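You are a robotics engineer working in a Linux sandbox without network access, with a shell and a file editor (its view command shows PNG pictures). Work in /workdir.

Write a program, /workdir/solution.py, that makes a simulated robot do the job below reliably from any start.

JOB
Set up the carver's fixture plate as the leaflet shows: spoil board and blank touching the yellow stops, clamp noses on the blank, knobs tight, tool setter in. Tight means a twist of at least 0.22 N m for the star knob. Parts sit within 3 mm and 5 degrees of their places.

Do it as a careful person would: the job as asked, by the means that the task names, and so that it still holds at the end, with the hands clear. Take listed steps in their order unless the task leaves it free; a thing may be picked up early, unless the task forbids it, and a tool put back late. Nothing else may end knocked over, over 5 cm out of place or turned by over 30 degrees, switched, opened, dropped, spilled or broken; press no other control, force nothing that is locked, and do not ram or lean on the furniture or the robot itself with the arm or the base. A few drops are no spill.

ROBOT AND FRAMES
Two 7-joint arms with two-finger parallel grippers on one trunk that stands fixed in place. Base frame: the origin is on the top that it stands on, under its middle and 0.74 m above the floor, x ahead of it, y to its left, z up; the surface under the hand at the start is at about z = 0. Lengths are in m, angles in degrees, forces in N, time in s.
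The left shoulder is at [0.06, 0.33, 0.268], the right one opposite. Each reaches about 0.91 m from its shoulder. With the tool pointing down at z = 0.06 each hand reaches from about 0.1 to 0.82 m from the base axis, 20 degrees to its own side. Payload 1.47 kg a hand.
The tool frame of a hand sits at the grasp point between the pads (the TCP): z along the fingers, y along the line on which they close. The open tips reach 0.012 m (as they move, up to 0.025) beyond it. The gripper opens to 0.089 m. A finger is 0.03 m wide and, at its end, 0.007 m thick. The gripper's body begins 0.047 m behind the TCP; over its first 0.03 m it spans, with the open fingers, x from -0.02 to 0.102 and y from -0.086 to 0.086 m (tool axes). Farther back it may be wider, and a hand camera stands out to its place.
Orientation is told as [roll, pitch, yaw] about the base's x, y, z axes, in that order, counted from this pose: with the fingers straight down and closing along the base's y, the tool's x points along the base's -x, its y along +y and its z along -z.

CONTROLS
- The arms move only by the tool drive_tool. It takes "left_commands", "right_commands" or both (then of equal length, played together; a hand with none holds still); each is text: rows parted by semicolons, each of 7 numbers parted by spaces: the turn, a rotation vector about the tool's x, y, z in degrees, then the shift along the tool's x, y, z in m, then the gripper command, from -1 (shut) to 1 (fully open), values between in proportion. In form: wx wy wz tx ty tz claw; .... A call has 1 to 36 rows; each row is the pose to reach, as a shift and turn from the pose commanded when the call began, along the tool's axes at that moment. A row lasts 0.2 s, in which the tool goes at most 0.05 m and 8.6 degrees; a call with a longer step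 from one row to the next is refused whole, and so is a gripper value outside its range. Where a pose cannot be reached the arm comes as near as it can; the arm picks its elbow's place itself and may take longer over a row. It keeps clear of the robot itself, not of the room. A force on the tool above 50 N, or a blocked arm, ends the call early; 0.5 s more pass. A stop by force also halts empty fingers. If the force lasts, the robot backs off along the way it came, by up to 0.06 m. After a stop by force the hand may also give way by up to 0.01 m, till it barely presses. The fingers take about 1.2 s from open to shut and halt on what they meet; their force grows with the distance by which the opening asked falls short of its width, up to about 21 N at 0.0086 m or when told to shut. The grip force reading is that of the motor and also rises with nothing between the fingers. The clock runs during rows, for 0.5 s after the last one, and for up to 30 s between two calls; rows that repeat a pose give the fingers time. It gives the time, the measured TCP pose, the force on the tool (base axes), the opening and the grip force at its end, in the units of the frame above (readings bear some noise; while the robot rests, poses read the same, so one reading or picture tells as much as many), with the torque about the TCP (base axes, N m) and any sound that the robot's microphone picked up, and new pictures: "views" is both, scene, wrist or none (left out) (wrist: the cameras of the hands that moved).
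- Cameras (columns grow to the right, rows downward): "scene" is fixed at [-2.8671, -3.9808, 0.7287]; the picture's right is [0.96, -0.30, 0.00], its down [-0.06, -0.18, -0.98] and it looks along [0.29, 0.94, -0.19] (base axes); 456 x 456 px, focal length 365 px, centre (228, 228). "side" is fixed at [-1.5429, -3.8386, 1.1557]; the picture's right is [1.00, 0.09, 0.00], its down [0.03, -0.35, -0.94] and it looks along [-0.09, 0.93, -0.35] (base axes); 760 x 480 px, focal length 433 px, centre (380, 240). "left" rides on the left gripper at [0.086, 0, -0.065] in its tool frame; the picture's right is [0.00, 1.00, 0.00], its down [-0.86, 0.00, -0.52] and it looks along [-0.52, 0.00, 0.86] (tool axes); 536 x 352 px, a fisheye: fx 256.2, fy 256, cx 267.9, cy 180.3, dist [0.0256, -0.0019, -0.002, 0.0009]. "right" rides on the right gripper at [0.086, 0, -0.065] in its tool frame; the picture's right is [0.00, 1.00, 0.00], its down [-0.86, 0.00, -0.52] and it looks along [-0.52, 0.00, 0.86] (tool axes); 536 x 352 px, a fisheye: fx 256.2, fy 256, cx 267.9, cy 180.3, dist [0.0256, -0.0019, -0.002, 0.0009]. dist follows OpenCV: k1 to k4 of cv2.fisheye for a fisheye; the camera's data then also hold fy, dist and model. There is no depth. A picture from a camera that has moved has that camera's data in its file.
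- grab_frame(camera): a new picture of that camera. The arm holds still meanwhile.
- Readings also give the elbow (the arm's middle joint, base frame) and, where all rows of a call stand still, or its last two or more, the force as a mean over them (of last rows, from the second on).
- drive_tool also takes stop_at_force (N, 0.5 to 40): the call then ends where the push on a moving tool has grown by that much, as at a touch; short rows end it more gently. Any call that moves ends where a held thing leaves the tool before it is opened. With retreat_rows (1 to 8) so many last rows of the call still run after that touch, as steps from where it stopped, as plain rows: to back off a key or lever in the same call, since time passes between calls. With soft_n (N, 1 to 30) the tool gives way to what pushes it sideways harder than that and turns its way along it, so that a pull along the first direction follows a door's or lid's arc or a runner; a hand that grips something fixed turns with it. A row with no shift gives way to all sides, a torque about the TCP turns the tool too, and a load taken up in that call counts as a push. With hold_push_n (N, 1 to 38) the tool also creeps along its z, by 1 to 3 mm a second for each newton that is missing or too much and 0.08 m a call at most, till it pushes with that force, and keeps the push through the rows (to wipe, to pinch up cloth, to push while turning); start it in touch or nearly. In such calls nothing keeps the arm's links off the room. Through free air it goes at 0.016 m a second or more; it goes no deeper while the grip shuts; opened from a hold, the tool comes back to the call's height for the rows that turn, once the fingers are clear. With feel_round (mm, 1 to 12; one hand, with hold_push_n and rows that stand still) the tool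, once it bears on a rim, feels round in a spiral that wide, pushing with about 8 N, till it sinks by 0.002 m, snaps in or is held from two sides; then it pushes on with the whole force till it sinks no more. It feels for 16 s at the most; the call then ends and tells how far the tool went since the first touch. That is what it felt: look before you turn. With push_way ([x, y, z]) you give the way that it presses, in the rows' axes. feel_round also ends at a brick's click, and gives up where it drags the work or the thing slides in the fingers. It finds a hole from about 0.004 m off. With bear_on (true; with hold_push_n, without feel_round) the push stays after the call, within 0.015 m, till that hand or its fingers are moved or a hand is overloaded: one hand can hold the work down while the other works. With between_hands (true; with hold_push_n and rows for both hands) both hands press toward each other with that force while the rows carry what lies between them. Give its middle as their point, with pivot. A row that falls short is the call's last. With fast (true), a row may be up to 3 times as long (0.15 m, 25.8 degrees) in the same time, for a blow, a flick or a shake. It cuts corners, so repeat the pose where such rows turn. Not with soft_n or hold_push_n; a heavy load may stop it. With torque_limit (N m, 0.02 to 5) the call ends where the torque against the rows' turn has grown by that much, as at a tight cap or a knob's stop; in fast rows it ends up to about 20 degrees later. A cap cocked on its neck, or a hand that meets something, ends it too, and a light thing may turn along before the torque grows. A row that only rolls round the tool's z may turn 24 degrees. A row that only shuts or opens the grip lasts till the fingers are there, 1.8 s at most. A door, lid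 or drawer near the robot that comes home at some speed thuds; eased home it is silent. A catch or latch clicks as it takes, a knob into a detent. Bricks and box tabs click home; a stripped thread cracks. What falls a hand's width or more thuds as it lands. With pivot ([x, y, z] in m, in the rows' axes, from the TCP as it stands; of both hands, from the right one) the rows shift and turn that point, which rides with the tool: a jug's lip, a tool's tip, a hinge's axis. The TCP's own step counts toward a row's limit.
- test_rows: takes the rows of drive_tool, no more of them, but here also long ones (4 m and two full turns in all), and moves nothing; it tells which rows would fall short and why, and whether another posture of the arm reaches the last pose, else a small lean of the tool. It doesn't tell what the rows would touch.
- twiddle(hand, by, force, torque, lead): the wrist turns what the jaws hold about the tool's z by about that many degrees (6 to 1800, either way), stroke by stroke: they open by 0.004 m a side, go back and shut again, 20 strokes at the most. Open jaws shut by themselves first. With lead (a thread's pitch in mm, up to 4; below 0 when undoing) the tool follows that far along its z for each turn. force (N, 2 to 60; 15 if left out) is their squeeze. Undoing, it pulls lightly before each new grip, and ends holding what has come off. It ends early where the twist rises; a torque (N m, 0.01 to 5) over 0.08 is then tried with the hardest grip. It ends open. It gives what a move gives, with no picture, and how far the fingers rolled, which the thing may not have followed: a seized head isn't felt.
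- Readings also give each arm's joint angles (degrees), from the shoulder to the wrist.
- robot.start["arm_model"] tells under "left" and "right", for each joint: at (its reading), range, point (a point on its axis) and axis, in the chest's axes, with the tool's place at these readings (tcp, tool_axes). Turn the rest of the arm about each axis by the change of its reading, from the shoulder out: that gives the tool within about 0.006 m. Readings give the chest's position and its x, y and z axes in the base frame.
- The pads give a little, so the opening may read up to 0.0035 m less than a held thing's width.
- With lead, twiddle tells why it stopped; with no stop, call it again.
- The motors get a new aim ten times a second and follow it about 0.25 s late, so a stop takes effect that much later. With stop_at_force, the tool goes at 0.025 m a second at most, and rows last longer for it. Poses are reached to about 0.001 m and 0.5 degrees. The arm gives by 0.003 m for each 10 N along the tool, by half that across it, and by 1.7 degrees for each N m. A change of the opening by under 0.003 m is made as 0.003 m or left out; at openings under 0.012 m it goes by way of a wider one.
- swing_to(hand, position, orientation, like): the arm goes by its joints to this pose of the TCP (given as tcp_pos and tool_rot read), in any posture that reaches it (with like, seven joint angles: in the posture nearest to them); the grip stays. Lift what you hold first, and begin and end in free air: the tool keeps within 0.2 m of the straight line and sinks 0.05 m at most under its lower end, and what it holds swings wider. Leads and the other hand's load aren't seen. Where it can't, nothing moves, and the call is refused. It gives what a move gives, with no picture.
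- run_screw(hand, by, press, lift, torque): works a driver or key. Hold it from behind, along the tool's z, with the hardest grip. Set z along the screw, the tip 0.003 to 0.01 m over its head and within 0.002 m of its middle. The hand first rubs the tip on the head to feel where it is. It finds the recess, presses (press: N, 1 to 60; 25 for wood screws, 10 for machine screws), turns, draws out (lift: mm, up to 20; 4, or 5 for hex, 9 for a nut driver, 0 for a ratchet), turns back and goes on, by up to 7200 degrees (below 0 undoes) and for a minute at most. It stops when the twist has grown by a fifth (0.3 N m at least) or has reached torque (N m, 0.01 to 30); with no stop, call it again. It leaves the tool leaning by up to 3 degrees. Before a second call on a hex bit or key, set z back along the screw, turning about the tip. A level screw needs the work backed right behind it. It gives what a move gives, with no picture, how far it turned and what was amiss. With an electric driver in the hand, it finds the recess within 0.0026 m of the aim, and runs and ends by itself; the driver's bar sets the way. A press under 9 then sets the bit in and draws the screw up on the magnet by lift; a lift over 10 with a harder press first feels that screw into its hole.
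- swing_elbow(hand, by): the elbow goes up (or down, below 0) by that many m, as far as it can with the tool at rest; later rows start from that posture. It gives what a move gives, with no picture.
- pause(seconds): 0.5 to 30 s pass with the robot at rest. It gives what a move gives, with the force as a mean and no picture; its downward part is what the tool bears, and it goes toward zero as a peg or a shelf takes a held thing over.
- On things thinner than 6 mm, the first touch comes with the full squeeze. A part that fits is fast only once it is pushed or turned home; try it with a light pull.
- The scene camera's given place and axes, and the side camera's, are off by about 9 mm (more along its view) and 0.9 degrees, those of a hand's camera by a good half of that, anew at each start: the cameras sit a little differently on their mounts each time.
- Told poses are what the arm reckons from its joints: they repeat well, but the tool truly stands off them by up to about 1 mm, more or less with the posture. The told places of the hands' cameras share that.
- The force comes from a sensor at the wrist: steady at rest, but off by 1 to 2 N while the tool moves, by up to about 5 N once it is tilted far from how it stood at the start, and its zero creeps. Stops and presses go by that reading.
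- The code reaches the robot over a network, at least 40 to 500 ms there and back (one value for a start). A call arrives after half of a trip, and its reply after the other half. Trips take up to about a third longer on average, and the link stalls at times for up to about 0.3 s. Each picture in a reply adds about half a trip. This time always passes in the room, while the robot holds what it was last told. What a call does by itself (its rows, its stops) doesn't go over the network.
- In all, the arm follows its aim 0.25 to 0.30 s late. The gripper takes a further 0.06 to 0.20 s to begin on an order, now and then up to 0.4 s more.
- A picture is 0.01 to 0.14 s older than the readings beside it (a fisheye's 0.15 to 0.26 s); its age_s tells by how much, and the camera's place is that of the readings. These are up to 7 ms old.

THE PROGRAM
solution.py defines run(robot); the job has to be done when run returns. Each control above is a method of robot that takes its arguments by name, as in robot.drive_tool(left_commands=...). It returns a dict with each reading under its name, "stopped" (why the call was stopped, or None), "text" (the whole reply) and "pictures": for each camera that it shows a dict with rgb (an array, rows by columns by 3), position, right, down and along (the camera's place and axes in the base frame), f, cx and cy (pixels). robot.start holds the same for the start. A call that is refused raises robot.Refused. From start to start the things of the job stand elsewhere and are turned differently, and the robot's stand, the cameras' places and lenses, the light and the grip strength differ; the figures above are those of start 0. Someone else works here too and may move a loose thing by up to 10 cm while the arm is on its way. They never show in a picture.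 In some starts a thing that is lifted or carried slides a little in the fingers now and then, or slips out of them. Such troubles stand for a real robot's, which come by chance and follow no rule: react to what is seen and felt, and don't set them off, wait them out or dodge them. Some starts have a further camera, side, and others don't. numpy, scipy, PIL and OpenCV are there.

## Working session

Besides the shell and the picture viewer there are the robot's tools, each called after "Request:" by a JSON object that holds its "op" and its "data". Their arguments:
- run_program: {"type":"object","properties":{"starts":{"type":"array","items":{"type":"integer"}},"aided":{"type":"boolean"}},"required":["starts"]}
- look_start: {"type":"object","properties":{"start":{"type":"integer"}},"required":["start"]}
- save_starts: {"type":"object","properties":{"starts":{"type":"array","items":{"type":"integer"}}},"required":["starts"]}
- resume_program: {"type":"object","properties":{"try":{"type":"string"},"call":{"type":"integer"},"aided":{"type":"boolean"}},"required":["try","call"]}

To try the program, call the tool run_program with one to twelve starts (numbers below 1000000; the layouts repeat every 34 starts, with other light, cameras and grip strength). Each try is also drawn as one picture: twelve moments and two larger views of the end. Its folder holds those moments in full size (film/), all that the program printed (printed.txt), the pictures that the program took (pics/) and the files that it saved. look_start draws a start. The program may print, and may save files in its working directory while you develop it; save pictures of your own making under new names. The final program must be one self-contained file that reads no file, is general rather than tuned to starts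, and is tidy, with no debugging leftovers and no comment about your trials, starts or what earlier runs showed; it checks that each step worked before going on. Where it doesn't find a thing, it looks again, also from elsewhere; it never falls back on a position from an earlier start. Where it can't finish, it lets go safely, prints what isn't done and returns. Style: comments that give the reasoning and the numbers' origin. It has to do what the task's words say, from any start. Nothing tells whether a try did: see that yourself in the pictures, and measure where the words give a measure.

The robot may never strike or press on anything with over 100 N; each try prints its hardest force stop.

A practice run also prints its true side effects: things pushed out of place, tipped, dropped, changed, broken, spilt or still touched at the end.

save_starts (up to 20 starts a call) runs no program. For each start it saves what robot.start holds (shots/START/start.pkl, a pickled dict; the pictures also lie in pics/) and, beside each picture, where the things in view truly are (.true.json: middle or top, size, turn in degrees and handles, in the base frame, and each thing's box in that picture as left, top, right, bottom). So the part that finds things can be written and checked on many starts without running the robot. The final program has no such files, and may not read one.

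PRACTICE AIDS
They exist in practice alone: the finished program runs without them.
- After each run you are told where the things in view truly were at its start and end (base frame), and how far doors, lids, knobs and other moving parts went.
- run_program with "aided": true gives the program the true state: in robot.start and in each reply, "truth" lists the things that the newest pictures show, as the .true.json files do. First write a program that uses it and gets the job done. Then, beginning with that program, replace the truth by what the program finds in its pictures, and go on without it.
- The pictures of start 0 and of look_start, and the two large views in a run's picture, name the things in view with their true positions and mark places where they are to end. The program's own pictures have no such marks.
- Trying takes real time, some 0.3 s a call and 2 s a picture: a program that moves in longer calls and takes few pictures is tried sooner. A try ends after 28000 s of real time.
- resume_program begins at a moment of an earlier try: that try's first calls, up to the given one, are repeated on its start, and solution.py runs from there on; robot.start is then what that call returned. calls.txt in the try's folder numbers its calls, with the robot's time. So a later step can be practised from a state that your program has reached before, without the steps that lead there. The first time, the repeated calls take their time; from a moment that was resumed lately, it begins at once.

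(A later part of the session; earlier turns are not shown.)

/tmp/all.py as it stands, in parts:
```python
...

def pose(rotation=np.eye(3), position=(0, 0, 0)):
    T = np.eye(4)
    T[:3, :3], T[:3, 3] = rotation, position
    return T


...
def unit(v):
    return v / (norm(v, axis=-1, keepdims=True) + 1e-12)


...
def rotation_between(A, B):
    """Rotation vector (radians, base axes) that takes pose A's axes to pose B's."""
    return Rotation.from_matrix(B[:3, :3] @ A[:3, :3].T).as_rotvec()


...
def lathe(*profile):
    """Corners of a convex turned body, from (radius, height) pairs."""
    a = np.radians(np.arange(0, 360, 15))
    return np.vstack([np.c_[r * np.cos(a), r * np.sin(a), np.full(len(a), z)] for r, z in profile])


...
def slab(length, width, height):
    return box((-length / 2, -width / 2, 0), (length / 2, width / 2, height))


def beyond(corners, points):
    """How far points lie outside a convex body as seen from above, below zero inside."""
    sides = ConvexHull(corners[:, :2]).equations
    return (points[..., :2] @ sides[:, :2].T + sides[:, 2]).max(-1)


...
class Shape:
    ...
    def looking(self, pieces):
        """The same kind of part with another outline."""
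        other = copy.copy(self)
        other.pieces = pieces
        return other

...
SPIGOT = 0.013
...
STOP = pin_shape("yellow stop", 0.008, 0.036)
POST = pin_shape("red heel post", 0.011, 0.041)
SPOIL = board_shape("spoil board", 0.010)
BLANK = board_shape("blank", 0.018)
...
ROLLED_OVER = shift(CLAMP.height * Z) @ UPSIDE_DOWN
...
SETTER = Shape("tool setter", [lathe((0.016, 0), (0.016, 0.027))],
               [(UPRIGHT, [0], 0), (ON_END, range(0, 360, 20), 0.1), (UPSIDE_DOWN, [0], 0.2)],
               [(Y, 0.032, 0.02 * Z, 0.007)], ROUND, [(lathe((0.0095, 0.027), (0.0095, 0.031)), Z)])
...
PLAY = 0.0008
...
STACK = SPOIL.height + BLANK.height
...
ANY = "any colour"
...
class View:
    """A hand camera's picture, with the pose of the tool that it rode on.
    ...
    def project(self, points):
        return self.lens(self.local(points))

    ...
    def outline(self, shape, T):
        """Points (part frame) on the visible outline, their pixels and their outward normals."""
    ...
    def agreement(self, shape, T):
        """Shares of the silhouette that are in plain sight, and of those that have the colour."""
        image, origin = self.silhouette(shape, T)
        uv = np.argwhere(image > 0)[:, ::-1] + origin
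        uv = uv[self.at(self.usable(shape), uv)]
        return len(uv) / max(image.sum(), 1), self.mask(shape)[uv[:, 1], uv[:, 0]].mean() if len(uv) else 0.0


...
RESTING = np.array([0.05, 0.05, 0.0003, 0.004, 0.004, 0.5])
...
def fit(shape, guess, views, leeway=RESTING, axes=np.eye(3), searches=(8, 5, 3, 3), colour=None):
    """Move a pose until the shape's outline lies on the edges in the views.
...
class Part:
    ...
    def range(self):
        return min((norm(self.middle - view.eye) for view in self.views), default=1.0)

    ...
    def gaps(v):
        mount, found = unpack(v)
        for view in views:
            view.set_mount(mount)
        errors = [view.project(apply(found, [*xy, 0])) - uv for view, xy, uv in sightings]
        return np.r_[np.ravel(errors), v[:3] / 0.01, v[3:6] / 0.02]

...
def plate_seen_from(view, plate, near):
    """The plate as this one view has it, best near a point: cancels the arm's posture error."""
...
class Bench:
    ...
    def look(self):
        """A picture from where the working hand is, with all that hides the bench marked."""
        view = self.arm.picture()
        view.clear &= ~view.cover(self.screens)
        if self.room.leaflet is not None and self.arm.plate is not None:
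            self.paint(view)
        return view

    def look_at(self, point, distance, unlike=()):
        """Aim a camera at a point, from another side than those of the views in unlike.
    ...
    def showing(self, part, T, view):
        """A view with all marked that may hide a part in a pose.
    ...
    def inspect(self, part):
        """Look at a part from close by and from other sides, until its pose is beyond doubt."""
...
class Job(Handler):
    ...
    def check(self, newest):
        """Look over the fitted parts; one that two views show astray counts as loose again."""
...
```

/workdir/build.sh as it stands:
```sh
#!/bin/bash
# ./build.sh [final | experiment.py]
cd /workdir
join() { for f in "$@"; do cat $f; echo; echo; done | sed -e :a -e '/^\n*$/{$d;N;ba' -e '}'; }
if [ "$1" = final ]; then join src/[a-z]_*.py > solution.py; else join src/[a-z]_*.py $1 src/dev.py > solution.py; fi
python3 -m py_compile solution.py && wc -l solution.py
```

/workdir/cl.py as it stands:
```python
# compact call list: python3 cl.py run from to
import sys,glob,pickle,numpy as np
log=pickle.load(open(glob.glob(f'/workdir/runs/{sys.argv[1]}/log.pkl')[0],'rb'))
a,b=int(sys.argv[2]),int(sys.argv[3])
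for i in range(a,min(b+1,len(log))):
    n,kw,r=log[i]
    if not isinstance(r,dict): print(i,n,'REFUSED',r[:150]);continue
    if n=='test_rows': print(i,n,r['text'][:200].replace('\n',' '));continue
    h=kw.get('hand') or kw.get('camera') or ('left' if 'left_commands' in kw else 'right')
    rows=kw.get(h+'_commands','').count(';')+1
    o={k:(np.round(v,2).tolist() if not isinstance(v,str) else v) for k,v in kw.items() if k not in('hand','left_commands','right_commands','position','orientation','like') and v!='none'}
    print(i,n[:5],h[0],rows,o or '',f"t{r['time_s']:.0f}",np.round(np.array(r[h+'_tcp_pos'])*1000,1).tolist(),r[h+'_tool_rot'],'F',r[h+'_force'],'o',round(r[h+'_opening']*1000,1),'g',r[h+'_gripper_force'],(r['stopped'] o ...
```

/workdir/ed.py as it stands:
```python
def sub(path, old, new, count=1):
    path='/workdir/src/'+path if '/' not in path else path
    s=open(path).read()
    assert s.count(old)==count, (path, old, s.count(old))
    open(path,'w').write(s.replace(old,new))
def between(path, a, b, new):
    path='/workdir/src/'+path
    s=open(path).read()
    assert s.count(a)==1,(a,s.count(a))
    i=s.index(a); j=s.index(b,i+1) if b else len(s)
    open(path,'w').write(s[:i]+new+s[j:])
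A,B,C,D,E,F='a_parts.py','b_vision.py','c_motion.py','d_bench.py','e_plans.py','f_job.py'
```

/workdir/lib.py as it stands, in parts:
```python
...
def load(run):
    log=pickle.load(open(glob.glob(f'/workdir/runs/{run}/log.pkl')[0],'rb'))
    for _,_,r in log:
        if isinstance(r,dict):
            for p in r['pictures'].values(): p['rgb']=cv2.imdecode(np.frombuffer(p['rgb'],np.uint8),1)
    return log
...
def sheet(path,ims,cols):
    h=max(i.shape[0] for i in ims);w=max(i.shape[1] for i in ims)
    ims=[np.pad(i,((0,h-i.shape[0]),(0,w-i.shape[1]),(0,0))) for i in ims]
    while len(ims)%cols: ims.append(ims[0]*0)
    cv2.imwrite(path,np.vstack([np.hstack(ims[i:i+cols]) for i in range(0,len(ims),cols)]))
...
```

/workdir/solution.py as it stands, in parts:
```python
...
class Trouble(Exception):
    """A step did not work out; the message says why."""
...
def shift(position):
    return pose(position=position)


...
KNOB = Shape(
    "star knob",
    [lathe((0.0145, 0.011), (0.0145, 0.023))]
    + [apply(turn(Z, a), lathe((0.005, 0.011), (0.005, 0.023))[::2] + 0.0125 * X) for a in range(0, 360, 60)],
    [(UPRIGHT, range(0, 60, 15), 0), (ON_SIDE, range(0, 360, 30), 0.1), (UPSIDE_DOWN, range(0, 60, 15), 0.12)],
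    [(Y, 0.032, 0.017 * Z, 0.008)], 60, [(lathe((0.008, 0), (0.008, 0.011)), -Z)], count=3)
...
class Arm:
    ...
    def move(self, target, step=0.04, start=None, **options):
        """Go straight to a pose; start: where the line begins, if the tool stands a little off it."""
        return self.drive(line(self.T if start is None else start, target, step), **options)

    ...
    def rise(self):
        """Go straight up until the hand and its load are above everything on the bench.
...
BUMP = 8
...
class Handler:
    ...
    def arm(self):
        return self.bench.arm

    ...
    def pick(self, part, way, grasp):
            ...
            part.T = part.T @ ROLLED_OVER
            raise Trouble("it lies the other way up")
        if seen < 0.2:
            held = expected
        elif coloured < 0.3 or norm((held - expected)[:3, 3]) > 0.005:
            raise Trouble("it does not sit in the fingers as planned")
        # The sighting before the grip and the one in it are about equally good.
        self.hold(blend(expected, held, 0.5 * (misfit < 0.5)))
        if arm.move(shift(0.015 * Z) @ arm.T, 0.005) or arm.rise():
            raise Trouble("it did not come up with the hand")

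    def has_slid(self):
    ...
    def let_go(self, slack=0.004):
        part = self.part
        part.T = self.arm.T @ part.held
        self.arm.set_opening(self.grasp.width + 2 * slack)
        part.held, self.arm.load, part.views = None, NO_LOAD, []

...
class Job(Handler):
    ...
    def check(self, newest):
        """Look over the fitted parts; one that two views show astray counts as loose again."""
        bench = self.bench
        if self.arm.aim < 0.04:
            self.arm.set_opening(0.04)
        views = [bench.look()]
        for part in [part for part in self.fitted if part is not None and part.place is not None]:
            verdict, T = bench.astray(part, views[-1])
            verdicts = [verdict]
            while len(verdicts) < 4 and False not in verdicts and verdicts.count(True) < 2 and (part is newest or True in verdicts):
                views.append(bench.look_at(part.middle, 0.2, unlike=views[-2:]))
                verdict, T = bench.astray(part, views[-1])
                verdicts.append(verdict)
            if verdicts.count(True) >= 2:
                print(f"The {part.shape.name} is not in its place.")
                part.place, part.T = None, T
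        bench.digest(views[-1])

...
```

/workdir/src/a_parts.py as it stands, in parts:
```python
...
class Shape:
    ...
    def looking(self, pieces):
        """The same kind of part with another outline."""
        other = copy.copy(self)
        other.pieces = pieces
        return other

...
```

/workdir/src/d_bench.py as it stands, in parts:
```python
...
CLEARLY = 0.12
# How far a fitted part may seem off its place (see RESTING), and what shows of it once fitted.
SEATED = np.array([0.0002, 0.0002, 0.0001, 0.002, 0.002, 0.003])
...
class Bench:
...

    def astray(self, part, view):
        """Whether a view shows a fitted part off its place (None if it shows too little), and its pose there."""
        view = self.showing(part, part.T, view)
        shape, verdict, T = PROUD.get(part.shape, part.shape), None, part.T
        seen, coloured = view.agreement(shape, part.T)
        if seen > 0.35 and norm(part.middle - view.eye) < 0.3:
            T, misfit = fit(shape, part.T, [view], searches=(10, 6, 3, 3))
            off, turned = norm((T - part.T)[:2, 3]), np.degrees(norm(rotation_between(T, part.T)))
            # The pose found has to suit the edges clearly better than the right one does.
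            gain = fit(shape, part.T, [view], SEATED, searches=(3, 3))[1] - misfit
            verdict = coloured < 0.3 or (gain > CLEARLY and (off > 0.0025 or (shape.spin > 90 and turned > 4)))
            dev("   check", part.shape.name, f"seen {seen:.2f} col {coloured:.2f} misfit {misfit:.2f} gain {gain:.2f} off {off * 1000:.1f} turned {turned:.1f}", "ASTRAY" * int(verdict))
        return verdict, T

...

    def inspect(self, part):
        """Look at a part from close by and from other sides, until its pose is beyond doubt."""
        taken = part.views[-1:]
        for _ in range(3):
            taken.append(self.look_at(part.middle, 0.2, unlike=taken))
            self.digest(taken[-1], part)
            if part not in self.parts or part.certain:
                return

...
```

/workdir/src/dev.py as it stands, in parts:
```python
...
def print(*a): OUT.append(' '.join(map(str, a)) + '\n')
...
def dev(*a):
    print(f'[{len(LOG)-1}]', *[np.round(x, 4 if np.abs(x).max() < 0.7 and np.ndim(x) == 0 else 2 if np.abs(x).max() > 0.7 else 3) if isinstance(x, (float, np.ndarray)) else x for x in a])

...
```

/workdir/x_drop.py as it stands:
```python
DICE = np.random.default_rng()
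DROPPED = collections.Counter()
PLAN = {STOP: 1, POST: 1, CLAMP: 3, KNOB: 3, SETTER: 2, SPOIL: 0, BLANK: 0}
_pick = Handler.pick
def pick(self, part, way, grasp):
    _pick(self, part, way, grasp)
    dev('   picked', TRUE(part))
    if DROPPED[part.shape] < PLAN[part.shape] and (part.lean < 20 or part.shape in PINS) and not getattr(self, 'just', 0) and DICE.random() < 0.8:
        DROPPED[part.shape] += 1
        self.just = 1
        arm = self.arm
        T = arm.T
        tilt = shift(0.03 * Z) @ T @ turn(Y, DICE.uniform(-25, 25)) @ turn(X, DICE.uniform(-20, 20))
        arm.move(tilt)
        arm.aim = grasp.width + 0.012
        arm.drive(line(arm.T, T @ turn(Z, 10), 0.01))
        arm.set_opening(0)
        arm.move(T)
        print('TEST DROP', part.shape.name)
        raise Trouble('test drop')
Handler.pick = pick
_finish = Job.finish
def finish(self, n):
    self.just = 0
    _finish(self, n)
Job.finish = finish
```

```bash
cd /workdir && export OMP_NUM_THREADS=1 && python3 - <<'E'
from ed import *
sub(A,'''        other.pieces = pieces
''','''        other.pieces, other.marks = pieces, ()
''')
between(D,'''# How far a fitted part may seem off its place''','''BALL = ''','''# How far a fitted part may seem off its place (see RESTING), and how far the job lets it be.
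SEATED = np.array([0.0002, 0.0002, 0.0001, 0.002, 0.002, 0.003])
MOST_OFF, MOST_TURNED = 0.003, 5
# Once fitted, the two boards have one outline. Pins and setter then stand on rings of their own
# colour, so they are told by their bright top faces, inside the chamfers.
STACKED = {BLANK: BLANK.looking([slab(0.18, 0.056, STACK) - SPOIL.height * Z])}
TOPS = {shape: shape.looking([lathe((radius, shape.height))])
        for shape, radius in ((STOP, 0.0068), (POST, 0.0098), (SETTER, 0.009))}
''')
between(D,'''    def astray(self, part, view):''','''    def inspect(self, part):''','''    def measure(self, part, view):
        """A fitted part's place and its pose as one view has them, and the misfit; None if too little shows."""
        place = plate_seen_from(view, self.plate, part.middle) @ part.place
        shape, view = {**STACKED, **TOPS}.get(part.shape, part.shape), self.showing(part, place, view)
        view.painted = {}
        seen, coloured = view.agreement(shape, place)
        if seen < 0.5 or norm(part.middle - view.eye) > 0.3:
            return None
        if part.shape in TOPS:
            return place, *fit(shape, place, [view], SEATED * (15, 15, 1, 1, 1, 1), searches=(6, 4, 3, 2), colour=ANY)
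        T, misfit = fit(shape, place, [view], searches=(10, 6, 3, 3))
        return place, T, misfit if coloured > 0.3 else 1

    def astray(self, part, view):
        """Whether a view shows a fitted part off its place (None if it shows too little), and its pose there."""
        measured = self.measure(part, view)
        if measured is None:
            return None, part.T
        place, T, misfit = measured
        turned = np.degrees(norm(rotation_between(T, place)))
        dev("   check", part.shape.name, f"misfit {misfit:.2f} off {norm((T - place)[:2, 3]) * 1000:.1f} turned {turned:.1f}")
        return bool(misfit > 0.6 or norm((T - place)[:2, 3]) > MOST_OFF or turned > MOST_TURNED), T

    def against_stops(self, board, stops):
        """The widest gap between a board and a stop, and the most that a stop leans; zeros if no view shows it.

        A stop's top that stands further off its hole than the play allows tells the lean, to about a degree.
        """
        views = []
        for _ in range(4):
            views.append(self.look_at(board.middle, 0.2, unlike=views) if views else self.look())
            measured = [self.measure(part, views[-1]) for part in (board, *stops)]
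            if all(result is not None and result[2] < 0.45 for result in measured):
                board.T, gaps, leans = measured[0][1], [], []
                for hole, top, _ in measured[1:]:
                    off = (top - hole)[:2, 3]
                    foot = hole[:2, 3] + unit(off) * min(norm(off), PLAY)
                    gaps.append(beyond(np.vstack(board.bodies), foot) - STOP.corners[:, 0].max())
                    leans.append(np.degrees((norm(off) - PLAY) / (STOP.height - SPIGOT)))
                dev("   stops", np.array(gaps) * 1000, np.array(leans))
                return max(gaps), max(leans)
        return 0, 0

''')
E
grep -n "against_stops" -B6 -A8 src/f_job.py | head -40
```

```text
349-        Only the very last push is firm: a board that slides along a stop under load may jump off it.
350-        """
351-        for allowed in (PLAY, 1.5 * PLAY, 2 * PLAY):
352-            self.push_boards(Y, 0)
353-            self.push_boards(X, 0.03, firmly=board.shape is BLANK)
354-            board.T = self.bench.plate @ place
355:            gap, lean = self.bench.against_stops(board, self.fitted[:len(STOP_HOLES)])
356-            dev("against", gap * 1000, lean)
357-            if lean > 3.5:
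358-                raise Trouble("it leans a stop over")
359-            if gap < allowed:
360-                return
361-        raise Trouble("it does not stay against the stops")
362-
363-    def push_boards(self, direction, opening, firmly=False):
```

```bash
cd /workdir && cat > t58.py <<'E'
import pickle,numpy as np,glob
rec=sum((pickle.load(open(f,'rb')) for f in glob.glob('a[12].pkl')),[])
for name in ('blank','strap clamp','spoil board'):
    ok=[r for r in rec if r[0]==name and r[3]>.5 and r[2]<.3]
    print(name,len(ok),'misfit',np.percentile([r[5] for r in ok],[50,90,99,100]).round(2),'off',np.percentile([r[7] for r in ok],[50,90,99,100]).round(1),'turn',np.percentile([r[8] for r in ok],[50,90,99,100]).round(1))
E
python3 t58.py
```

```text
blank 142 misfit [0.13 0.2  0.26 0.29] off [0.9 1.3 1.6 2. ] turn [0.2 0.4 0.6 0.7]
strap clamp 146 misfit [0.1  0.18 0.26 0.28] off [0.9 1.9 2.7 2.7] turn [0.3 0.5 1.  1.4]
spoil board 14 misfit [0.06 0.12 0.13 0.13] off [0.6 0.8 1.1 1.2] turn [0.2 0.5 0.6 0.6]
```

```bash
cd /workdir && export OMP_NUM_THREADS=1 && rm -f a1.pkl a2.pkl s1.pkl s2.pkl && python3 - <<'E'
from ed import *
sub(D,'''    def measure(self, part, view):
        """A fitted part's place and its pose as one view has them, and the misfit; None if too little shows."""
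        place = plate_seen_from(view, self.plate, part.middle) @ part.place
''','''    def measure(self, part, view):
        """A fitted part's place and its pose as one view has them, and the misfit; None if too little shows."""
        place = plate_seen_from(view, self.plate, part.middle) @ inv(self.plate) @ part.T
''')
sub(D,'''                board.T, gaps, leans = measured[0][1], [], []
''','''                board.T, gaps, leans = measured[0][1], [], []
''')
sub(F,'''        for part in [part for part in self.fitted if part is not None and part.place is not None]:
''','''        # A knob that has got tight on its stud can be nowhere else.
        for part in [part for part in self.fitted if part is not None and part.place is not None and part.shape is not KNOB]:
''')
sub(F,'''        if arm.move(shift(0.015 * Z) @ arm.T, 0.005) or arm.rise():
            raise Trouble("it did not come up with the hand")
''','''        if arm.move(shift(0.015 * Z) @ arm.T, 0.005, stop_at_force=2 * BUMP):
            self.let_go()
        if not self.holding or arm.rise():
            raise Trouble("it did not come up with the hand")
''')
E
./build.sh x_drop.py; grep -n "PROUD\|STOP_TOP" solution.py
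```

```text
2343 solution.py
```

Request:
{"op": "run_program", "data": {"starts": [33,1,3,4,5,6], "aided": true}}

```text
start 33: the program ran to its end; ended at 1323 s after 563 calls; force stops 0; side effects: none; picture: runs/025_start33/film.png
truly, at the start (base frame, m): yellow stop middle [0.563, 0.42, 0.018], turned 31.0 degrees; red heel post middle [0.321, 0.536, 0.021], turned 82.0 degrees; blue strap clamp middle [0.201, -0.126, 0.005], turned -1.0 degrees; yellow stop middle [0.536, 0.365, 0.008], turned -94.0 degrees; red heel post middle [0.365, 0.517, 0.021], turned -172.0 degrees; blue strap clamp middle [0.17, -0.02, 0.005], turned 127.0 degrees; yellow stop middle [0.498, 0.247, 0.018], turned -126.0 degrees; red heel post middle [0.259, 0.306, 0.021], turned -90.0 degrees; blue strap clamp middle [0.161, 0.158, 0.005], turned 164.0 degrees; spoil board middle [0.206, 0.403, 0.005], turned 170.0 degrees; thick carving blank middle [0.349, 0.398, 0.009], turned -92.0 degrees; green tool setter middle [0.356, -0.135, 0.016], turned -84.0 degrees; star knob middle [0.2, -0.269, 0.012], turned 4.0 degrees; star knob middle [0.486, 0.165, 0.012], turned 73.0 degrees; star knob middle [0.282, -0.103, 0.012], turned -34.0 degrees; leaflet middle [0.627, 0.068, 0.133], turned -90.0 degrees
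truly, at the end (base frame, m): yellow stop middle [0.333, 0.197, 0.023], turned 57.0 degrees; red heel post middle [0.421, 0.098, 0.026], turned 130.0 degrees; blue strap clamp middle [0.274, 0.147, 0.051], turned -90.0 degrees; yellow stop middle [0.37, 0.048, 0.023], turned 30.0 degrees; red heel post middle [0.245, 0.05, 0.026], turned -150.0 degrees; blue strap clamp middle [0.393, 0.098, 0.051], turned 90.0 degrees; yellow stop middle [0.37, 0.148, 0.023], turned 34.0 degrees; red heel post middle [0.245, 0.146, 0.026], turned -124.0 degrees; blue strap clamp middle [0.058, 0.151, 0.005], turned 18.0 degrees; spoil board middle [0.334, 0.099, 0.023], turned -90.0 degrees; thick carving blank middle [0.334, 0.098, 0.037], turned 90.0 degrees; green tool setter middle [0.356, -0.135, 0.016], turned -84.0 degrees; star knob middle [0.2, -0.269, 0.012], turned 4.0 degrees; star knob middle [0.486, 0.165, 0.012], turned 73.0 degrees; star knob middle [0.282, -0.103, 0.012], turned -34.0 degrees
[43] !!! heard thud
TEST DROP yellow stop
yellow stop: test drop.
yellow stop: the fingers did not close on it.
[281] !!! heard thud
TEST DROP red heel post
red heel post: test drop.
TEST DROP strap clamp
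strap clamp: test drop.
strap clamp: it lies the other way up.
strap clamp: no hand can get at it.
strap clamp: no hand can get at it.
strap clamp: no hand can get at it.
strap clamp: no hand can get at it.
strap clamp: no hand can get at it.
strap clamp: no hand can get at it.
strap clamp: no hand can get at it.
strap clamp: no hand can get at it.
strap clamp: no hand can get at it.
strap clamp: no hand can get at it.
strap clamp: no hand can get at it.
strap clamp: no hand can get at it.
strap clamp: no hand can get at it.
Giving up: the strap clamp could not be put in its place.
Not done: strap clamp, star knob, star knob, star knob, tool setter.
calls 564 cpu 194

start 1: the program ran to its end; ended at 1225 s after 571 calls; force stops 0; side effects: none; picture: runs/025_start1/film.png
truly, at the start (base frame, m): yellow stop middle [0.196, 0.233, 0.008], turned 89.0 degrees; red heel post middle [0.521, 0.29, 0.021], turned -87.0 degrees; blue strap clamp middle [0.346, -0.371, 0.005], turned -26.0 degrees; yellow stop middle [0.456, 0.158, 0.018], turned -63.0 degrees; red heel post middle [0.081, 0.175, 0.021], turned 96.0 degrees; blue strap clamp middle [0.13, -0.034, 0.005], turned -20.0 degrees; yellow stop middle [0.495, 0.149, 0.018], turned -52.0 degrees; red heel post middle [0.472, 0.003, 0.021], turned -142.0 degrees; blue strap clamp middle [0.448, -0.235, 0.005], turned 148.0 degrees; spoil board middle [0.27, 0.275, 0.005], turned -90.0 degrees; thick carving blank middle [0.356, 0.272, 0.009], turned -92.0 degrees; green tool setter middle [0.517, -0.429, 0.016], turned 91.0 degrees; star knob middle [0.474, -0.079, 0.012], turned 124.0 degrees; star knob middle [0.359, -0.25, 0.012], turned 33.0 degrees; star knob middle [0.161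, -0.295, 0.012], turned 38.0 degrees; drilled post block middle [0.453, 0.273, 0.01], turned -90.0 degrees
truly, at the end (base frame, m): yellow stop middle [0.37, -0.052, 0.023], turned -141.0 degrees; blue strap clamp middle [0.392, -0.002, 0.051], turned 90.0 degrees; blue strap clamp middle [0.273, -0.049, 0.051], turned -90.0 degrees; yellow stop middle [0.37, 0.048, 0.023], turned -102.0 degrees; blue strap clamp middle [0.273, 0.046, 0.051], turned -90.0 degrees; spoil board middle [0.334, -0.001, 0.023], turned -90.0 degrees; thick carving blank middle [0.334, -0.001, 0.037], turned -90.0 degrees; green tool setter middle [0.517, -0.429, 0.016], turned 91.0 degrees; star knob middle [0.383, -0.002, 0.067], turned -160.0 degrees; star knob middle [0.404, -0.278, 0.012], turned 78.0 degrees; star knob middle [0.15, -0.294, 0.016], turned -17.0 degrees
[48] !!! heard thud
TEST DROP yellow stop
yellow stop: test drop.
[239] !!! heard thud
TEST DROP red heel post
red heel post: test drop.
TEST DROP strap clamp
strap clamp: test drop.
[374] !!! heard thud
TEST DROP strap clamp
strap clamp: test drop.
strap clamp: it had to be dragged into the open.
[421] !!! heard thud
TEST DROP strap clamp
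strap clamp: test drop.
[458] !!! heard thud
TEST DROP star knob
star knob: test drop.
[500] !!! heard thud
TEST DROP star knob
star knob: test drop.
star knob: no hand can get at it.
star knob: no hand can get at it.
star knob: no hand can get at it.
star knob: no hand can get at it.
star knob: no hand can get at it.
star knob: no hand can get at it.
star knob: no hand can get at it.
star knob: no hand can get at it.
star knob: no hand can get at it.
star knob: no hand can get at it.
star knob: no hand can get at it.
star knob: no hand can get at it.
star knob: no hand can get at it.
Giving up: the star knob could not be put in its place.
Not done: star knob, star knob, tool setter.
calls 572 cpu 162

start 3: the program ran to its end; ended at 1548 s after 603 calls; force stops 0; side effects: none; picture: runs/025_start3/film.png
truly, at the start (base frame, m): yellow stop middle [0.068, 0.175, 0.018], turned -4.0 degrees; red heel post middle [0.523, 0.398, 0.021], turned -47.0 degrees; blue strap clamp middle [0.469, -0.39, 0.005], turned 156.0 degrees; yellow stop middle [0.411, 0.471, 0.018], turned 143.0 degrees; red heel post middle [0.257, 0.355, 0.021], turned 49.0 degrees; blue strap clamp middle [0.37, -0.266, 0.005], turned 118.0 degrees; yellow stop middle [0.201, 0.242, 0.018], turned 28.0 degrees; red heel post middle [0.513, 0.129, 0.021], turned 4.0 degrees; blue strap clamp middle [0.046, -0.144, 0.005], turned -74.0 degrees; spoil board middle [0.258, 0.257, 0.005], turned -89.0 degrees; thick carving blank middle [0.341, 0.313, 0.009], turned -90.0 degrees; green tool setter middle [0.29, -0.226, 0.016], turned -86.0 degrees; star knob middle [0.334, -0.391, 0.012], turned -2.0 degrees; star knob middle [0.453, -0.258, 0.012], turned 88.0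 degrees; star knob middle [0.223, -0.252, 0.012], turned -95.0 degrees; drilled post block middle [0.453, 0.273, 0.01], turned -90.0 degrees
truly, at the end (base frame, m): yellow stop middle [0.37, 0.048, 0.023], turned 26.0 degrees; red heel post middle [0.421, -0.002, 0.026], turned 176.0 degrees; blue strap clamp middle [0.275, -0.05, 0.051], turned -90.0 degrees; yellow stop middle [0.37, -0.052, 0.023], turned 176.0 degrees; red heel post middle [0.245, -0.05, 0.026], turned -109.0 degrees; blue strap clamp middle [0.392, -0.001, 0.051], turned 90.0 degrees; red heel post middle [0.245, 0.046, 0.026], turned -65.0 degrees; blue strap clamp middle [0.273, 0.046, 0.051], turned -90.0 degrees; spoil board middle [0.334, -0.001, 0.023], turned -90.0 degrees; thick carving blank middle [0.334, -0.002, 0.037], turned -90.0 degrees; green tool setter middle [0.291, -0.226, 0.016], turned -86.0 degrees; star knob middle [0.383, -0.002, 0.067], turned 124.0 degrees; star knob middle [0.283, 0.046, 0.067], turned 149.0 degrees; star knob middle [0.386, -0.317, 0.012], turned -112.0 degrees
[43] !!! heard thud
TEST DROP yellow stop
yellow stop: test drop.
[151] !!! heard thud
TEST DROP red heel post
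spoil board: test drop.
TEST DROP strap clamp
strap clamp: test drop.
[384] !!! heard thud
TEST DROP strap clamp
strap clamp: test drop.
[423] !!! heard thud
TEST DROP strap clamp
strap clamp: test drop.
[461] !!! heard thud
TEST DROP star knob
star knob: test drop.
star knob: the hand met something on its way down.
star knob: the hand met something on its way down.
star knob: no hand can get at it.
star knob: the hand met something on its way down.
star knob: the hand met something on its way down.
star knob: the hand met something on its way down.
star knob: the hand met something on its way down.
star knob: no hand can get at it.
star knob: the hand met something on its way down.
star knob: the hand met something on its way down.
star knob: the hand met something on its way down.
star knob: no hand can get at it.
star knob: the hand met something on its way down.
star knob: no hand can get at it.
Giving up: the star knob could not be put in its place.
Not done: star knob, tool setter.
calls 604 cpu 119

start 4: the program ran to its end; ended at 505 s after 198 calls; force stops 0; side effects: none; picture: runs/025_start4/film.png
truly, at the start (base frame, m): yellow stop middle [0.548, 0.063, 0.018], turned -154.0 degrees; red heel post middle [0.655, 0.131, 0.021], turned 87.0 degrees; blue strap clamp middle [0.437, -0.309, 0.005], turned 57.0 degrees; yellow stop middle [0.478, -0.004, 0.018], turned -26.0 degrees; red heel post middle [0.472, -0.059, 0.021], turned -170.0 degrees; blue strap clamp middle [0.374, -0.427, 0.005], turned -168.0 degrees; yellow stop middle [0.587, 0.095, 0.018], turned -123.0 degrees; red heel post middle [0.248, 0.139, 0.021], turned -121.0 degrees; blue strap clamp middle [0.31, -0.301, 0.005], turned 118.0 degrees;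 spoil board middle [0.116, 0.136, 0.005], turned -128.0 degrees; thick carving blank middle [0.347, 0.173, 0.009], turned -85.0 degrees; green tool setter middle [0.21, -0.448, 0.016], turned 65.0 degrees; star knob middle [0.171, -0.033, 0.012], turned 109.0 degrees; star knob middle [0.422, -0.522, 0.012], turned 63.0 degrees; star knob middle [0.188, -0.247, 0.012], turned -52.0 degrees; drilled post block middle [0.453, 0.173, 0.01], turned -90.0 degrees
truly, at the end (base frame, m): yellow stop middle [0.333, -0.004, 0.023], turned -105.0 degrees; red heel post middle [0.655, 0.131, 0.021], turned 87.0 degrees; blue strap clamp middle [0.437, -0.309, 0.005], turned 57.0 degrees; yellow stop middle [0.522, -0.01, 0.008], turned -167.0 degrees; red heel post middle [0.411, -0.122, 0.029], turned 133.0 degrees; blue strap clamp middle [0.374, -0.427, 0.005], turned -168.0 degrees; yellow stop middle [0.37, -0.052, 0.023], turned -119.0 degrees; red heel post middle [0.248, 0.139, 0.021], turned -121.0 degrees; blue strap clamp middle [0.31, -0.301, 0.005], turned 118.0 degrees; spoil board middle [0.116, 0.136, 0.005], turned -128.0 degrees; thick carving blank middle [0.347, 0.173, 0.009], turned -85.0 degrees; green tool setter middle [0.21, -0.448, 0.016], turned 65.0 degrees; star knob middle [0.171, -0.033, 0.012], turned 109.0 degrees; star knob middle [0.422, -0.522, 0.012], turned 63.0 degrees; star knob middle [0.188, -0.247, 0.012], turned -52.0 degrees
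[49] !!! heard thud
TEST DROP yellow stop
yellow stop: test drop.
[107] !!! heard thud
TEST DROP red heel post
yellow stop: test drop.
yellow stop: no hand can get at it.
yellow stop: no hand can get at it.
yellow stop: no hand can get at it.
yellow stop: no hand can get at it.
yellow stop: no hand can get at it.
yellow stop: no hand can get at it.
yellow stop: no hand can get at it.
yellow stop: no hand can get at it.
yellow stop: no hand can get at it.
yellow stop: no hand can get at it.
yellow stop: no hand can get at it.
yellow stop: no hand can get at it.
yellow stop: no hand can get at it.
Giving up: the yellow stop could not be put in its place.
Not done: yellow stop, spoil board, blank, red heel post, red heel post, red heel post, strap clamp, strap clamp, strap clamp, star knob, star knob, star knob, tool setter.
calls 199 cpu 95

start 5: the program ran to its end; ended at 1545 s after 640 calls; force stops 0; side effects: none; picture: runs/025_start5/film.png
truly, at the start (base frame, m): yellow stop middle [0.625, 0.459, 0.018], turned 171.0 degrees; red heel post middle [0.274, 0.592, 0.021], turned 77.0 degrees; blue strap clamp middle [0.365, 0.004, 0.005], turned 139.0 degrees; yellow stop middle [0.286, 0.388, 0.018], turned -77.0 degrees; red heel post middle [0.502, 0.616, 0.021], turned -141.0 degrees; blue strap clamp middle [0.489, -0.104, 0.005], turned -52.0 degrees; yellow stop middle [0.292, 0.487, 0.018], turned -137.0 degrees; red heel post middle [0.489, 0.323, 0.021], turned -8.0 degrees; blue strap clamp middle [0.301, -0.11, 0.005], turned 40.0 degrees; spoil board middle [0.171, 0.531, 0.005], turned 109.0 degrees; thick carving blank middle [0.351, 0.451, 0.009], turned -88.0 degrees; green tool setter middle [0.485, 0.01, 0.016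], turned 172.0 degrees; star knob middle [0.131, 0.06, 0.012], turned -3.0 degrees; star knob middle [0.341, -0.182, 0.012], turned -5.0 degrees; star knob middle [0.201, -0.22, 0.012], turned 7.0 degrees; leaflet middle [0.629, 0.207, 0.133], turned -89.0 degrees
truly, at the end (base frame, m): 
[45] !!! heard thud
TEST DROP yellow stop
yellow stop: test drop.
[279] !!! heard thud
TEST DROP red heel post
red heel post: test drop.
TEST DROP strap clamp
strap clamp: test drop.
strap clamp: it lies the other way up.
[493] !!! heard thud
TEST DROP star knob
star knob: test drop.
[534] !!! heard thud
TEST DROP tool setter
star knob: test drop.
star knob: the hand met something on its way down.
star knob: the hand met something on its way down.
star knob: no hand can get at it.
star knob: the hand met something on its way down.
star knob: the hand met something on its way down.
star knob: the hand met something on its way down.
star knob: the hand met something on its way down.
star knob: no hand can get at it.
star knob: the hand met something on its way down.
star knob: no hand can get at it.
star knob: the hand met something on its way down.
star knob: the hand met something on its way down.
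Giving up: the star knob could not be put in its place.
Not done: star knob, tool setter.
calls 641 cpu 138

start 6: the program ran to its end; ended at 1802 s after 768 calls; force stops 0; side effects: none; picture: runs/025_start6/film.png
truly, at the start (base frame, m): yellow stop middle [0.174, 0.247, 0.018], turned 16.0 degrees; red heel post middle [0.476, 0.3, 0.021], turned 48.0 degrees; blue strap clamp middle [0.525, -0.173, 0.005], turned -96.0 degrees; yellow stop middle [0.532, 0.575, 0.018], turned -29.0 degrees; red heel post middle [0.61, 0.441, 0.021], turned -145.0 degrees; blue strap clamp middle [0.145, -0.034, 0.005], turned -143.0 degrees; yellow stop middle [0.225, 0.542, 0.018], turned 14.0 degrees; red heel post middle [0.265, 0.588, 0.021], turned -178.0 degrees; blue strap clamp middle [0.152, 0.055, 0.005], turned 105.0 degrees; spoil board middle [0.134, 0.511, 0.005], turned 99.0 degrees; thick carving blank middle [0.346, 0.487, 0.009], turned -90.0 degrees; green tool setter middle [0.31, -0.169, 0.016], turned -71.0 degrees; star knob middle [0.29, -0.107, 0.012], turned -9.0 degrees; star knob middle [0.277, -0.234, 0.012], turned 109.0 degrees; star knob middle [0.478, -0.241, 0.012], turned 169.0 degrees; leaflet middle [0.615, 0.147, 0.133], turned -93.0 degrees
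truly, at the end (base frame, m): yellow stop middle [0.37, 0.249, 0.023], turned -11.0 degrees; red heel post middle [0.245, 0.246, 0.026], turned -70.0 degrees; blue strap clamp middle [0.273, 0.151, 0.051], turned -90.0 degrees; red heel post middle [0.421, 0.198, 0.026], turned 66.0 degrees; blue strap clamp middle [0.392, 0.199, 0.051], turned 90.0 degrees; yellow stop middle [0.37, 0.148, 0.023], turned 169.0 degrees; red heel post middle [0.245, 0.15, 0.026], turned 29.0 degrees; blue strap clamp middle [0.273, 0.246, 0.051], turned -90.0 degrees; spoil board middle [0.334, 0.199, 0.023], turned 90.0 degrees; thick carving blank middle [0.334, 0.198, 0.037], turned 89.0 degrees; green tool setter middle [0.31, -0.169, 0.016], turned -71.0 degrees; star knob middle [0.283, 0.246, 0.067], turned -50.0 degrees; star knob middle [0.223, -0.294, 0.012], turned -162.0 degrees; star knob middle [0.383, 0.198, 0.067], turned 18.0 degrees
[63] !!! heard thud
TEST DROP yellow stop
yellow stop: test drop.
yellow stop: there is no room to set it down as it is held.
yellow stop: there is no room to set it down as it is held.
[355] !!! heard thud
TEST DROP red heel post
red heel post: test drop.
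[418] REFUSED swing_to it found no way there; nothing moved
[462] !!! heard thud
TEST DROP strap clamp
strap clamp: test drop.
[502] !!! heard thud
TEST DROP strap clamp
strap clamp: test drop.
[559] !!! heard thud
TEST DROP star knob
star knob: test drop.
[600] !!! heard thud
TEST DROP star knob
star knob: test drop.
star knob: there is no room to set it down as it is held.
star knob: the fingers did not close on it.
star knob: no hand can get at it.
star knob: the hand met something on its way down.
star knob: no hand can get at it.
star knob: the hand met something on its way down.
star knob: the hand met something on its way down.
star knob: the hand met something on its way down.
star knob: no hand can get at it.
star knob: the hand met something on its way down.
star knob: no hand can get at it.
star knob: the hand met something on its way down.
star knob: no hand can get at it.
star knob: the arm fell short on its way down.
star knob: the hand met something on its way down.
star knob: the hand met something on its way down.
Giving up: the star knob could not be put in its place.
Not done: star knob, tool setter.
calls 769 cpu 155
```

```bash
cd /workdir && export OMP_NUM_THREADS=1
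cat > t62.py <<'E'
# last close picture of each named part that is tilted: python3 t62.py name run...
from lib import *
ims=[]
for run in sys.argv[2:]:
    log=load(run);got=[]
    for i,(n,kw,r) in enumerate(log):
        if isinstance(r,dict) and r['pictures']:
            p=next(iter(r['pictures'].values()))
            for t in r.get('truth',[]):
                if sys.argv[1] in t['name'] and t.get('tilt',0)>10 and t['centre'][2]<.05 and norm(np.subtract(t['centre'],p['position']))<.26:
                    got.append((i,t,p,next(iter(r['pictures']))))
    seen={}
    for i,t,p,s in got: seen.setdefault((tuple(np.round(t['centre'],2)),round(t['tilt']/10)),[]).append((i,t,p,s))
    for k,L in seen.items():
        print(run,[x[0] for x in L][:6],L[0][1])
        for i,t,p,s in L[:2]:
            v=View(p,s,pose(np.c_[p['right'],p['down'],p['along']],p['position']),np.eye(4),(0,0))
            c=v.project(np.array(t['centre']));sc=2.2
            im=cv2.warpAffine(np.ascontiguousarray(p['rgb'][...,::-1]),np.array([[-sc,0,100+sc*c[0]],[0,-sc,100+sc*c[1]]]),(200,200),flags=cv2.INTER_CUBIC)
            cv2.putText(im,f"{run[9:]}:{i} t{t['tilt']}",(2,14),0,.5,(0,0,255),1);ims.append(im)
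sheet('v/p.png',ims,7)
E
python3 t62.py knob 025_start{1,3,5,6}
```

```text
025_start1 [462, 471, 496, 504] {'name': 'star knob', 'centre': [0.404, -0.278, 0.012], 'size': [0.035, 0.032, 0.023], 'yaw': 78.0, 'tilt': 180, 'foot_top_z': [0.0, 0.023]}
025_start1 [504, 508, 510, 512, 514, 516] {'name': 'star knob', 'centre': [0.15, -0.294, 0.016], 'size': [0.035, 0.032, 0.023], 'yaw': -17.0, 'tilt': 90, 'foot_top_z': [-0.007, 0.039]}
025_start3 [465, 470, 475, 491, 497, 542] {'name': 'star knob', 'centre': [0.376, -0.318, 0.012], 'size': [0.035, 0.032, 0.023], 'yaw': -112.0, 'tilt': 180, 'foot_top_z': [0.0, 0.023]}
025_start3 [594, 596, 598, 600, 602] {'name': 'star knob', 'centre': [0.386, -0.317, 0.012], 'size': [0.035, 0.032, 0.023], 'yaw': -112.0, 'tilt': 180, 'foot_top_z': [0.0, 0.023]}
025_start5 [524, 530, 538, 541, 547, 551] {'name': 'star knob', 'centre': [0.47, -0.028, 0.012], 'size': [0.035, 0.032, 0.023], 'yaw': -65.0, 'tilt': 180, 'foot_top_z': [0.0, 0.023]}
025_start6 [563, 590, 596, 604, 607, 609] {'name': 'star knob', 'centre': [0.222, -0.148, 0.014], 'size': [0.035, 0.032, 0.023], 'yaw': 118.0, 'tilt': 45, 'foot_top_z': [-0.009, 0.037]}
025_start6 [604, 607, 611, 619, 679, 681] {'name': 'star knob', 'centre': [0.222, -0.287, 0.012], 'size': [0.035, 0.032, 0.023], 'yaw': -162.0, 'tilt': 180, 'foot_top_z': [0.0, 0.023]}
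025_start6 [633, 636, 638, 647, 650, 652] {'name': 'star knob', 'centre': [0.278, -0.044, 0.014], 'size': [0.035, 0.032, 0.023], 'yaw': -180.0, 'tilt': 45, 'foot_top_z': [-0.009, 0.037]}
```

View /workdir/v/p.png

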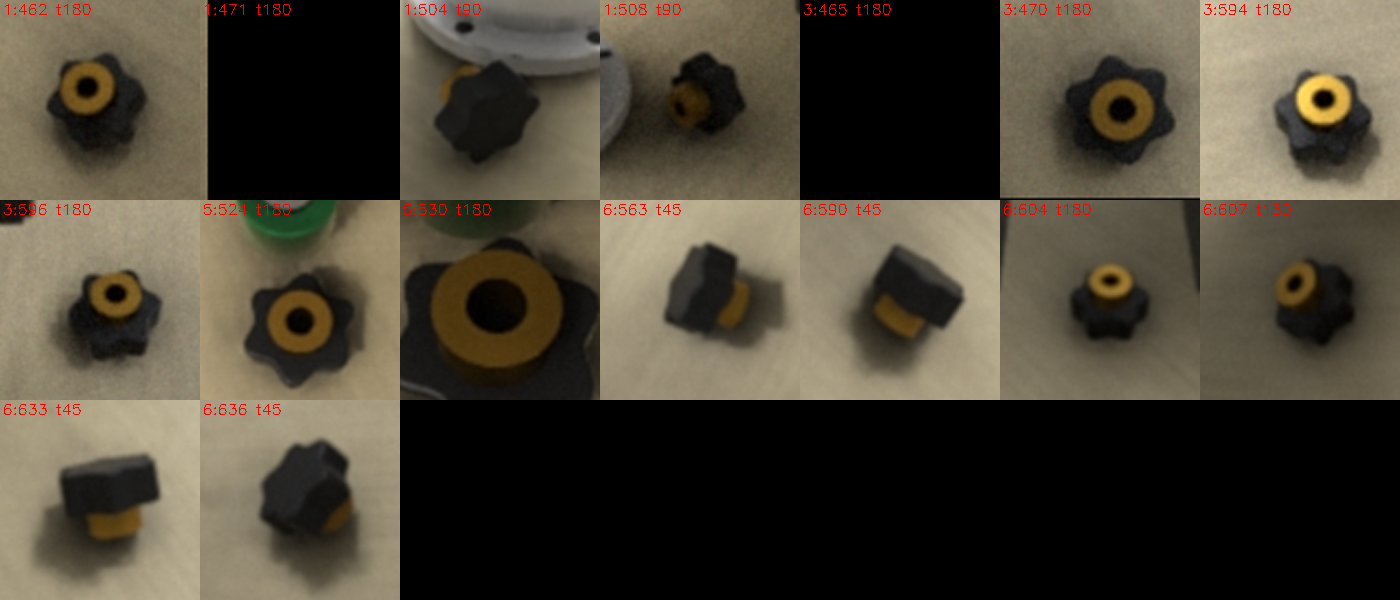

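```bash
cd /workdir && export OMP_NUM_THREADS=1 && python3 cl.py 025_start3 538 556 j | cut -c1-260; grep -A40 "^\[55[0-9]\].*grip star\|^\[60[0-9]\]" runs/025_start6/dev.txt | grep -v check | sed -n 1,36p | cut -c1-170
```

```text
538 test_rows every row is in reach
539 drive r 19 {'stop_at_force': 8} t1375 [378.7, -318.7, 47.7] [0.1, 0.1, 150.1] F [-0.4, 0.0, 0.3] o 0.0 g 15.2 stopped in row 19 (right hand): the force on the tool changed by as much as was asked; the  [11.8, -6.6, -10.3, 159.7, -2.9, 26.9, 34.1]
540 drive r 4  t1376 [378.0, -318.1, 130.2] [0.1, 0.2, 150.1] F [0.2, -0.3, -0.4] o 0.0 g 17.5   [10.6, -21.6, -8.7, 155.5, -4.6, 45.8, 35.7]
541 drive r 2  t1378 [378.0, -318.0, 129.8] [0.1, 0.1, 150.1] F [0.0, -0.3, -0.6] o 40.0 g 0.0   [10.7, -21.5, -8.7, 155.5, -4.6, 45.9, 35.7]
542 drive r 2 {'views': 'wrist'} t1379 [378.0, -318.0, 129.8] [0.1, 0.1, 150.1] F [0.0, -0.3, -0.6] o 40.0 g 0.0   [10.7, -21.5, -8.7, 155.5, -4.6, 45.9, 35.7]
543 drive r 2  t1386 [378.0, -318.0, 129.7] [0.1, 0.1, 150.1] F [0.0, -0.2, -0.5] o 0.0 g 17.3   [10.7, -21.5, -8.7, 155.5, -4.6, 45.9, 35.7]
544 swing r 1  t1389 [380.3, -317.1, 129.6] [-0.1, 0.0, -120.0] F [-0.2, -0.3, -0.5] o 0.0 g 17.2   [16.1, -21.2, -14.2, 154.9, -7.0, 45.9, -52.2]
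545 test_rows every row is in reach
546 drive r 19 {'stop_at_force': 8} t1394 [380.7, -317.7, 47.8] [-0.1, 0.0, -120.1] F [-0.2, -0.2, 0.4] o 0.0 g 15.4 stopped in row 19 (right hand): the force on the tool changed by as much as was asked; the  [17.4, -6.4, -15.9, 159.2, -3.7, 27.0, -55.0]
547 drive r 4  t1396 [379.6, -317.6, 129.1] [0.0, 0.1, -120.2] F [0.0, -0.3, -0.6] o 0.0 g 16.9   [15.7, -21.4, -13.9, 155.2, -7.0, 45.8, -52.2]
548 drive r 2  t1397 [379.5, -317.7, 129.3] [-0.1, 0.0, -120.1] F [-0.1, -0.3, -0.4] o 40.0 g 0.0   [15.7, -21.4, -13.9, 155.2, -7.0, 45.9, -52.3]
549 drive r 2 {'views': 'wrist'} t1399 [379.5, -317.7, 129.3] [0.0, 0.0, -120.2] F [-0.1, -0.3, -0.5] o 40.0 g 0.0   [15.7, -21.4, -13.9, 155.2, -7.0, 45.9, -52.3]
550 drive r 2  t1406 [379.5, -317.7, 129.3] [0.0, 0.0, -120.1] F [-0.1, -0.2, -0.4] o 0.0 g 16.7   [15.7, -21.4, -13.9, 155.2, -7.0, 45.9, -52.3]
551 swing r 1  t1407 [381.8, -317.5, 129.2] [0.0, 0.0, -89.9] F [0.0, -0.3, -0.5] o 0.0 g 16.7   [17.9, -21.0, -16.1, 154.7, -8.0, 45.9, -81.7]
552 test_rows every row is in reach
553 drive r 19 {'stop_at_force': 8} t1412 [381.5, -318.0, 47.8] [0.0, 0.0, -90.1] F [-0.1, -0.1, 0.7] o 0.0 g 14.7 stopped in row 19 (right hand): the force on the tool changed by as much as was asked; the  [19.4, -6.3, -18.1, 159.0, -4.3, 27.0, -84.7]
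554 drive r 4  t1414 [381.2, -318.7, 130.0] [0.1, 0.0, -90.1] F [-0.2, -0.5, -0.1] o 0.0 g 17.2   [17.5, -21.4, -15.9, 154.9, -8.0, 45.9, -81.7]
555 drive r 2  t1415 [381.2, -318.4, 130.0] [0.0, 0.0, -90.1] F [0.1, -0.2, -0.4] o 40.0 g 0.1   [17.6, -21.3, -15.9, 154.8, -8.0, 46.0, -81.7]
556 drive r 2 {'views': 'wrist'} t1416 [381.3, -318.4, 130.0] [0.0, 0.0, -90.1] F [0.0, -0.2, -0.6] o 40.0 g 0.0   [17.6, -21.3, -15.9, 154.8, -8.0, 46.0, -81.7]
[555] grip star knob right tilt 0 open 0.0321 at [ 0.29  -0.107  0.012] fit [0.078 0.085 0.032] 0.2749 0.87356323 0.91891193 q [62, -3, -18, 159, -2, 24, 115]
[557]    picked TRUE err [ -0.3  -0.4 -15.5] lean 0/0
[559] !!! heard thud
TEST DROP star knob
star knob: test drop.
[572] grip star knob right tilt 0 open 0.0321 at [ 0.478 -0.241  0.012] fit [ 0.583 -0.03   0.051] 0.1342 0.871909 0.9335407 q [4, 13, 8, 137, -3, 30, 86]
[574]    picked TRUE err [  0.   -0.6 -14.4] lean 0/0
[576] in hand [-0.249  0.111  0.475] -1.17 0.152 0.1334 
[576] plate [ 0.155  0.097 -0.105]
[579] knob on stud [0.29 0.33 7.18] [-0.8  0.7  3.2]
[580] twiddle [0.49 0.43 4.18] 900.0 None [51, 37, 10, 87, -7, 56, 32]
[581] twiddle [0.59 0.33 1.68] 1800.0 None [48, 38, 13, 88, -10, 56, 34]
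[582] twiddle [0.59 0.33 1.18] 2028.0 the twist at the wrist rose to the torque asked for [50, 38, 11, 87, -8, 56, 44]
[596] grip star knob right tilt 0 open 0.0321 at [ 0.278 -0.233  0.012] fit [-0.502 -0.007 -0.002] 0.1675 0.87544304 0.91103977 q [41, -20, -23, 175, -19, 26, -12]
[598]    picked TRUE err [  0.4   0.1 -15.5] lean 0/0
[600] !!! heard thud
TEST DROP star knob
star knob: test drop.
[619] grip star knob right tilt 0 open 0.0345 at [ 0.22  -0.148  0.012] fit [-0.528  0.036  0.007] 0.85 0.92655224 0.53174895 q [50, -18, -2, 174, -2, 24, 54]
[621]    picked TRUE err [ -2.4   0.1 -17.2] lean 0/45
[623] in hand [5.4  0.01 0.76] 13.16 0.75 0.6227 SLID
star knob: there is no room to set it down as it is held.
[625] in hand [-0.16 -0.08  1.71] 0.2096 0.89 0.6131 SLID
[627] in hand [-0.422  0.01   0.359] -0.403 0.6036 0.6076 
[630] lay by -2.1 [ 0.279 -0.042  0.115]
star knob: the fingers did not close on it.
[663] grip star knob left tilt 43 open 0.0333 at [ 0.279 -0.043  0.014] fit [ 0.27  -0.072 -0.006] 0.482 0.9017327 0.9069708 q [95, 44, -28, 98, -6, 78, 146]
[665]    picked TRUE err [  0.6   2.  -15.1] lean 43/45
[667] in hand [ 3.49 -0.15 -3.44] 3.68 0.4585 0.4205 
[667] plate [-0.278  0.118  0.017]
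[670] knob on stud [0.08 0.61 5.97] [-0.5  0.1  1.3]
[671] twiddle [0.18 0.11 2.47] 900.0 None [33, -36, -16, 172, -12, 44, -62]
[672] twiddle [ 0.38  0.11 -1.33] 1800.0 None [32, -35, -15, 172, -10, 43, -64]
[673] twiddle [ 0.28  0.41 -2.83] 2033.0 the twist at the wrist rose to the torque asked for [34, -35, -18, 172, -13, 42, -82]
star knob: no hand can get at it.
[681] drag [ 0.222 -0.287  0.012] [0.029 0.009 0.   ]
```

```bash
cd /workdir && cat t10.py
```

```text
from lib import *
Part.certain=True
def dev(*a):pass
import lib;lib.dev=dev
for s in map(int,sys.argv[1:]):
    b=true_bench(s);j=Job.__new__(Job);j.bench=b;j.part=None;b.inspect=lambda p:None;out=[];t0=time.time();j.drag=lambda p,w,m:setattr(p,'T',shift(m)@p.T)
    for step in STEPS:
        shape,place=step
        if not b.loose(shape):continue
        for k in range(5):
            try:p,way,g,direct=j.choose(step)
            except Trouble as e:
                p=j.part
                if 'dragged' in str(e):out.append(f'DRAG{p.middle[:2].round(2)}');continue
                out.append(f'!!{shape.name}{p.middle[:2].round(2)}l{p.lean:.0f}');direct=True;break
            b.arm=way.arm;tilt=angle(way.tool[:3,2],-Z)
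            out.append(f"{p.shape.name.split()[-1][:3]}{way.arm.side[0].upper()}{'' if tilt<2 else round(tilt)}{'' if direct else '>'}{'' if way.cost<2 else f'({way.cost:.1f})'}")
            if direct:break
            R=b.relief(p);w=plan_delivery(way.arm,p.shape,g,lay_bys(b,p,[UPRIGHT]),R) or plan_delivery(way.arm,p.shape,g,lay_bys(b,p,lying(p.shape)),R)
            p.T=w.tool@g.held
        p.place=place;p.T=b.plate@place
    print(s,' '.join(out),f'{time.time()-t0:.0f}s',flush=True)
```

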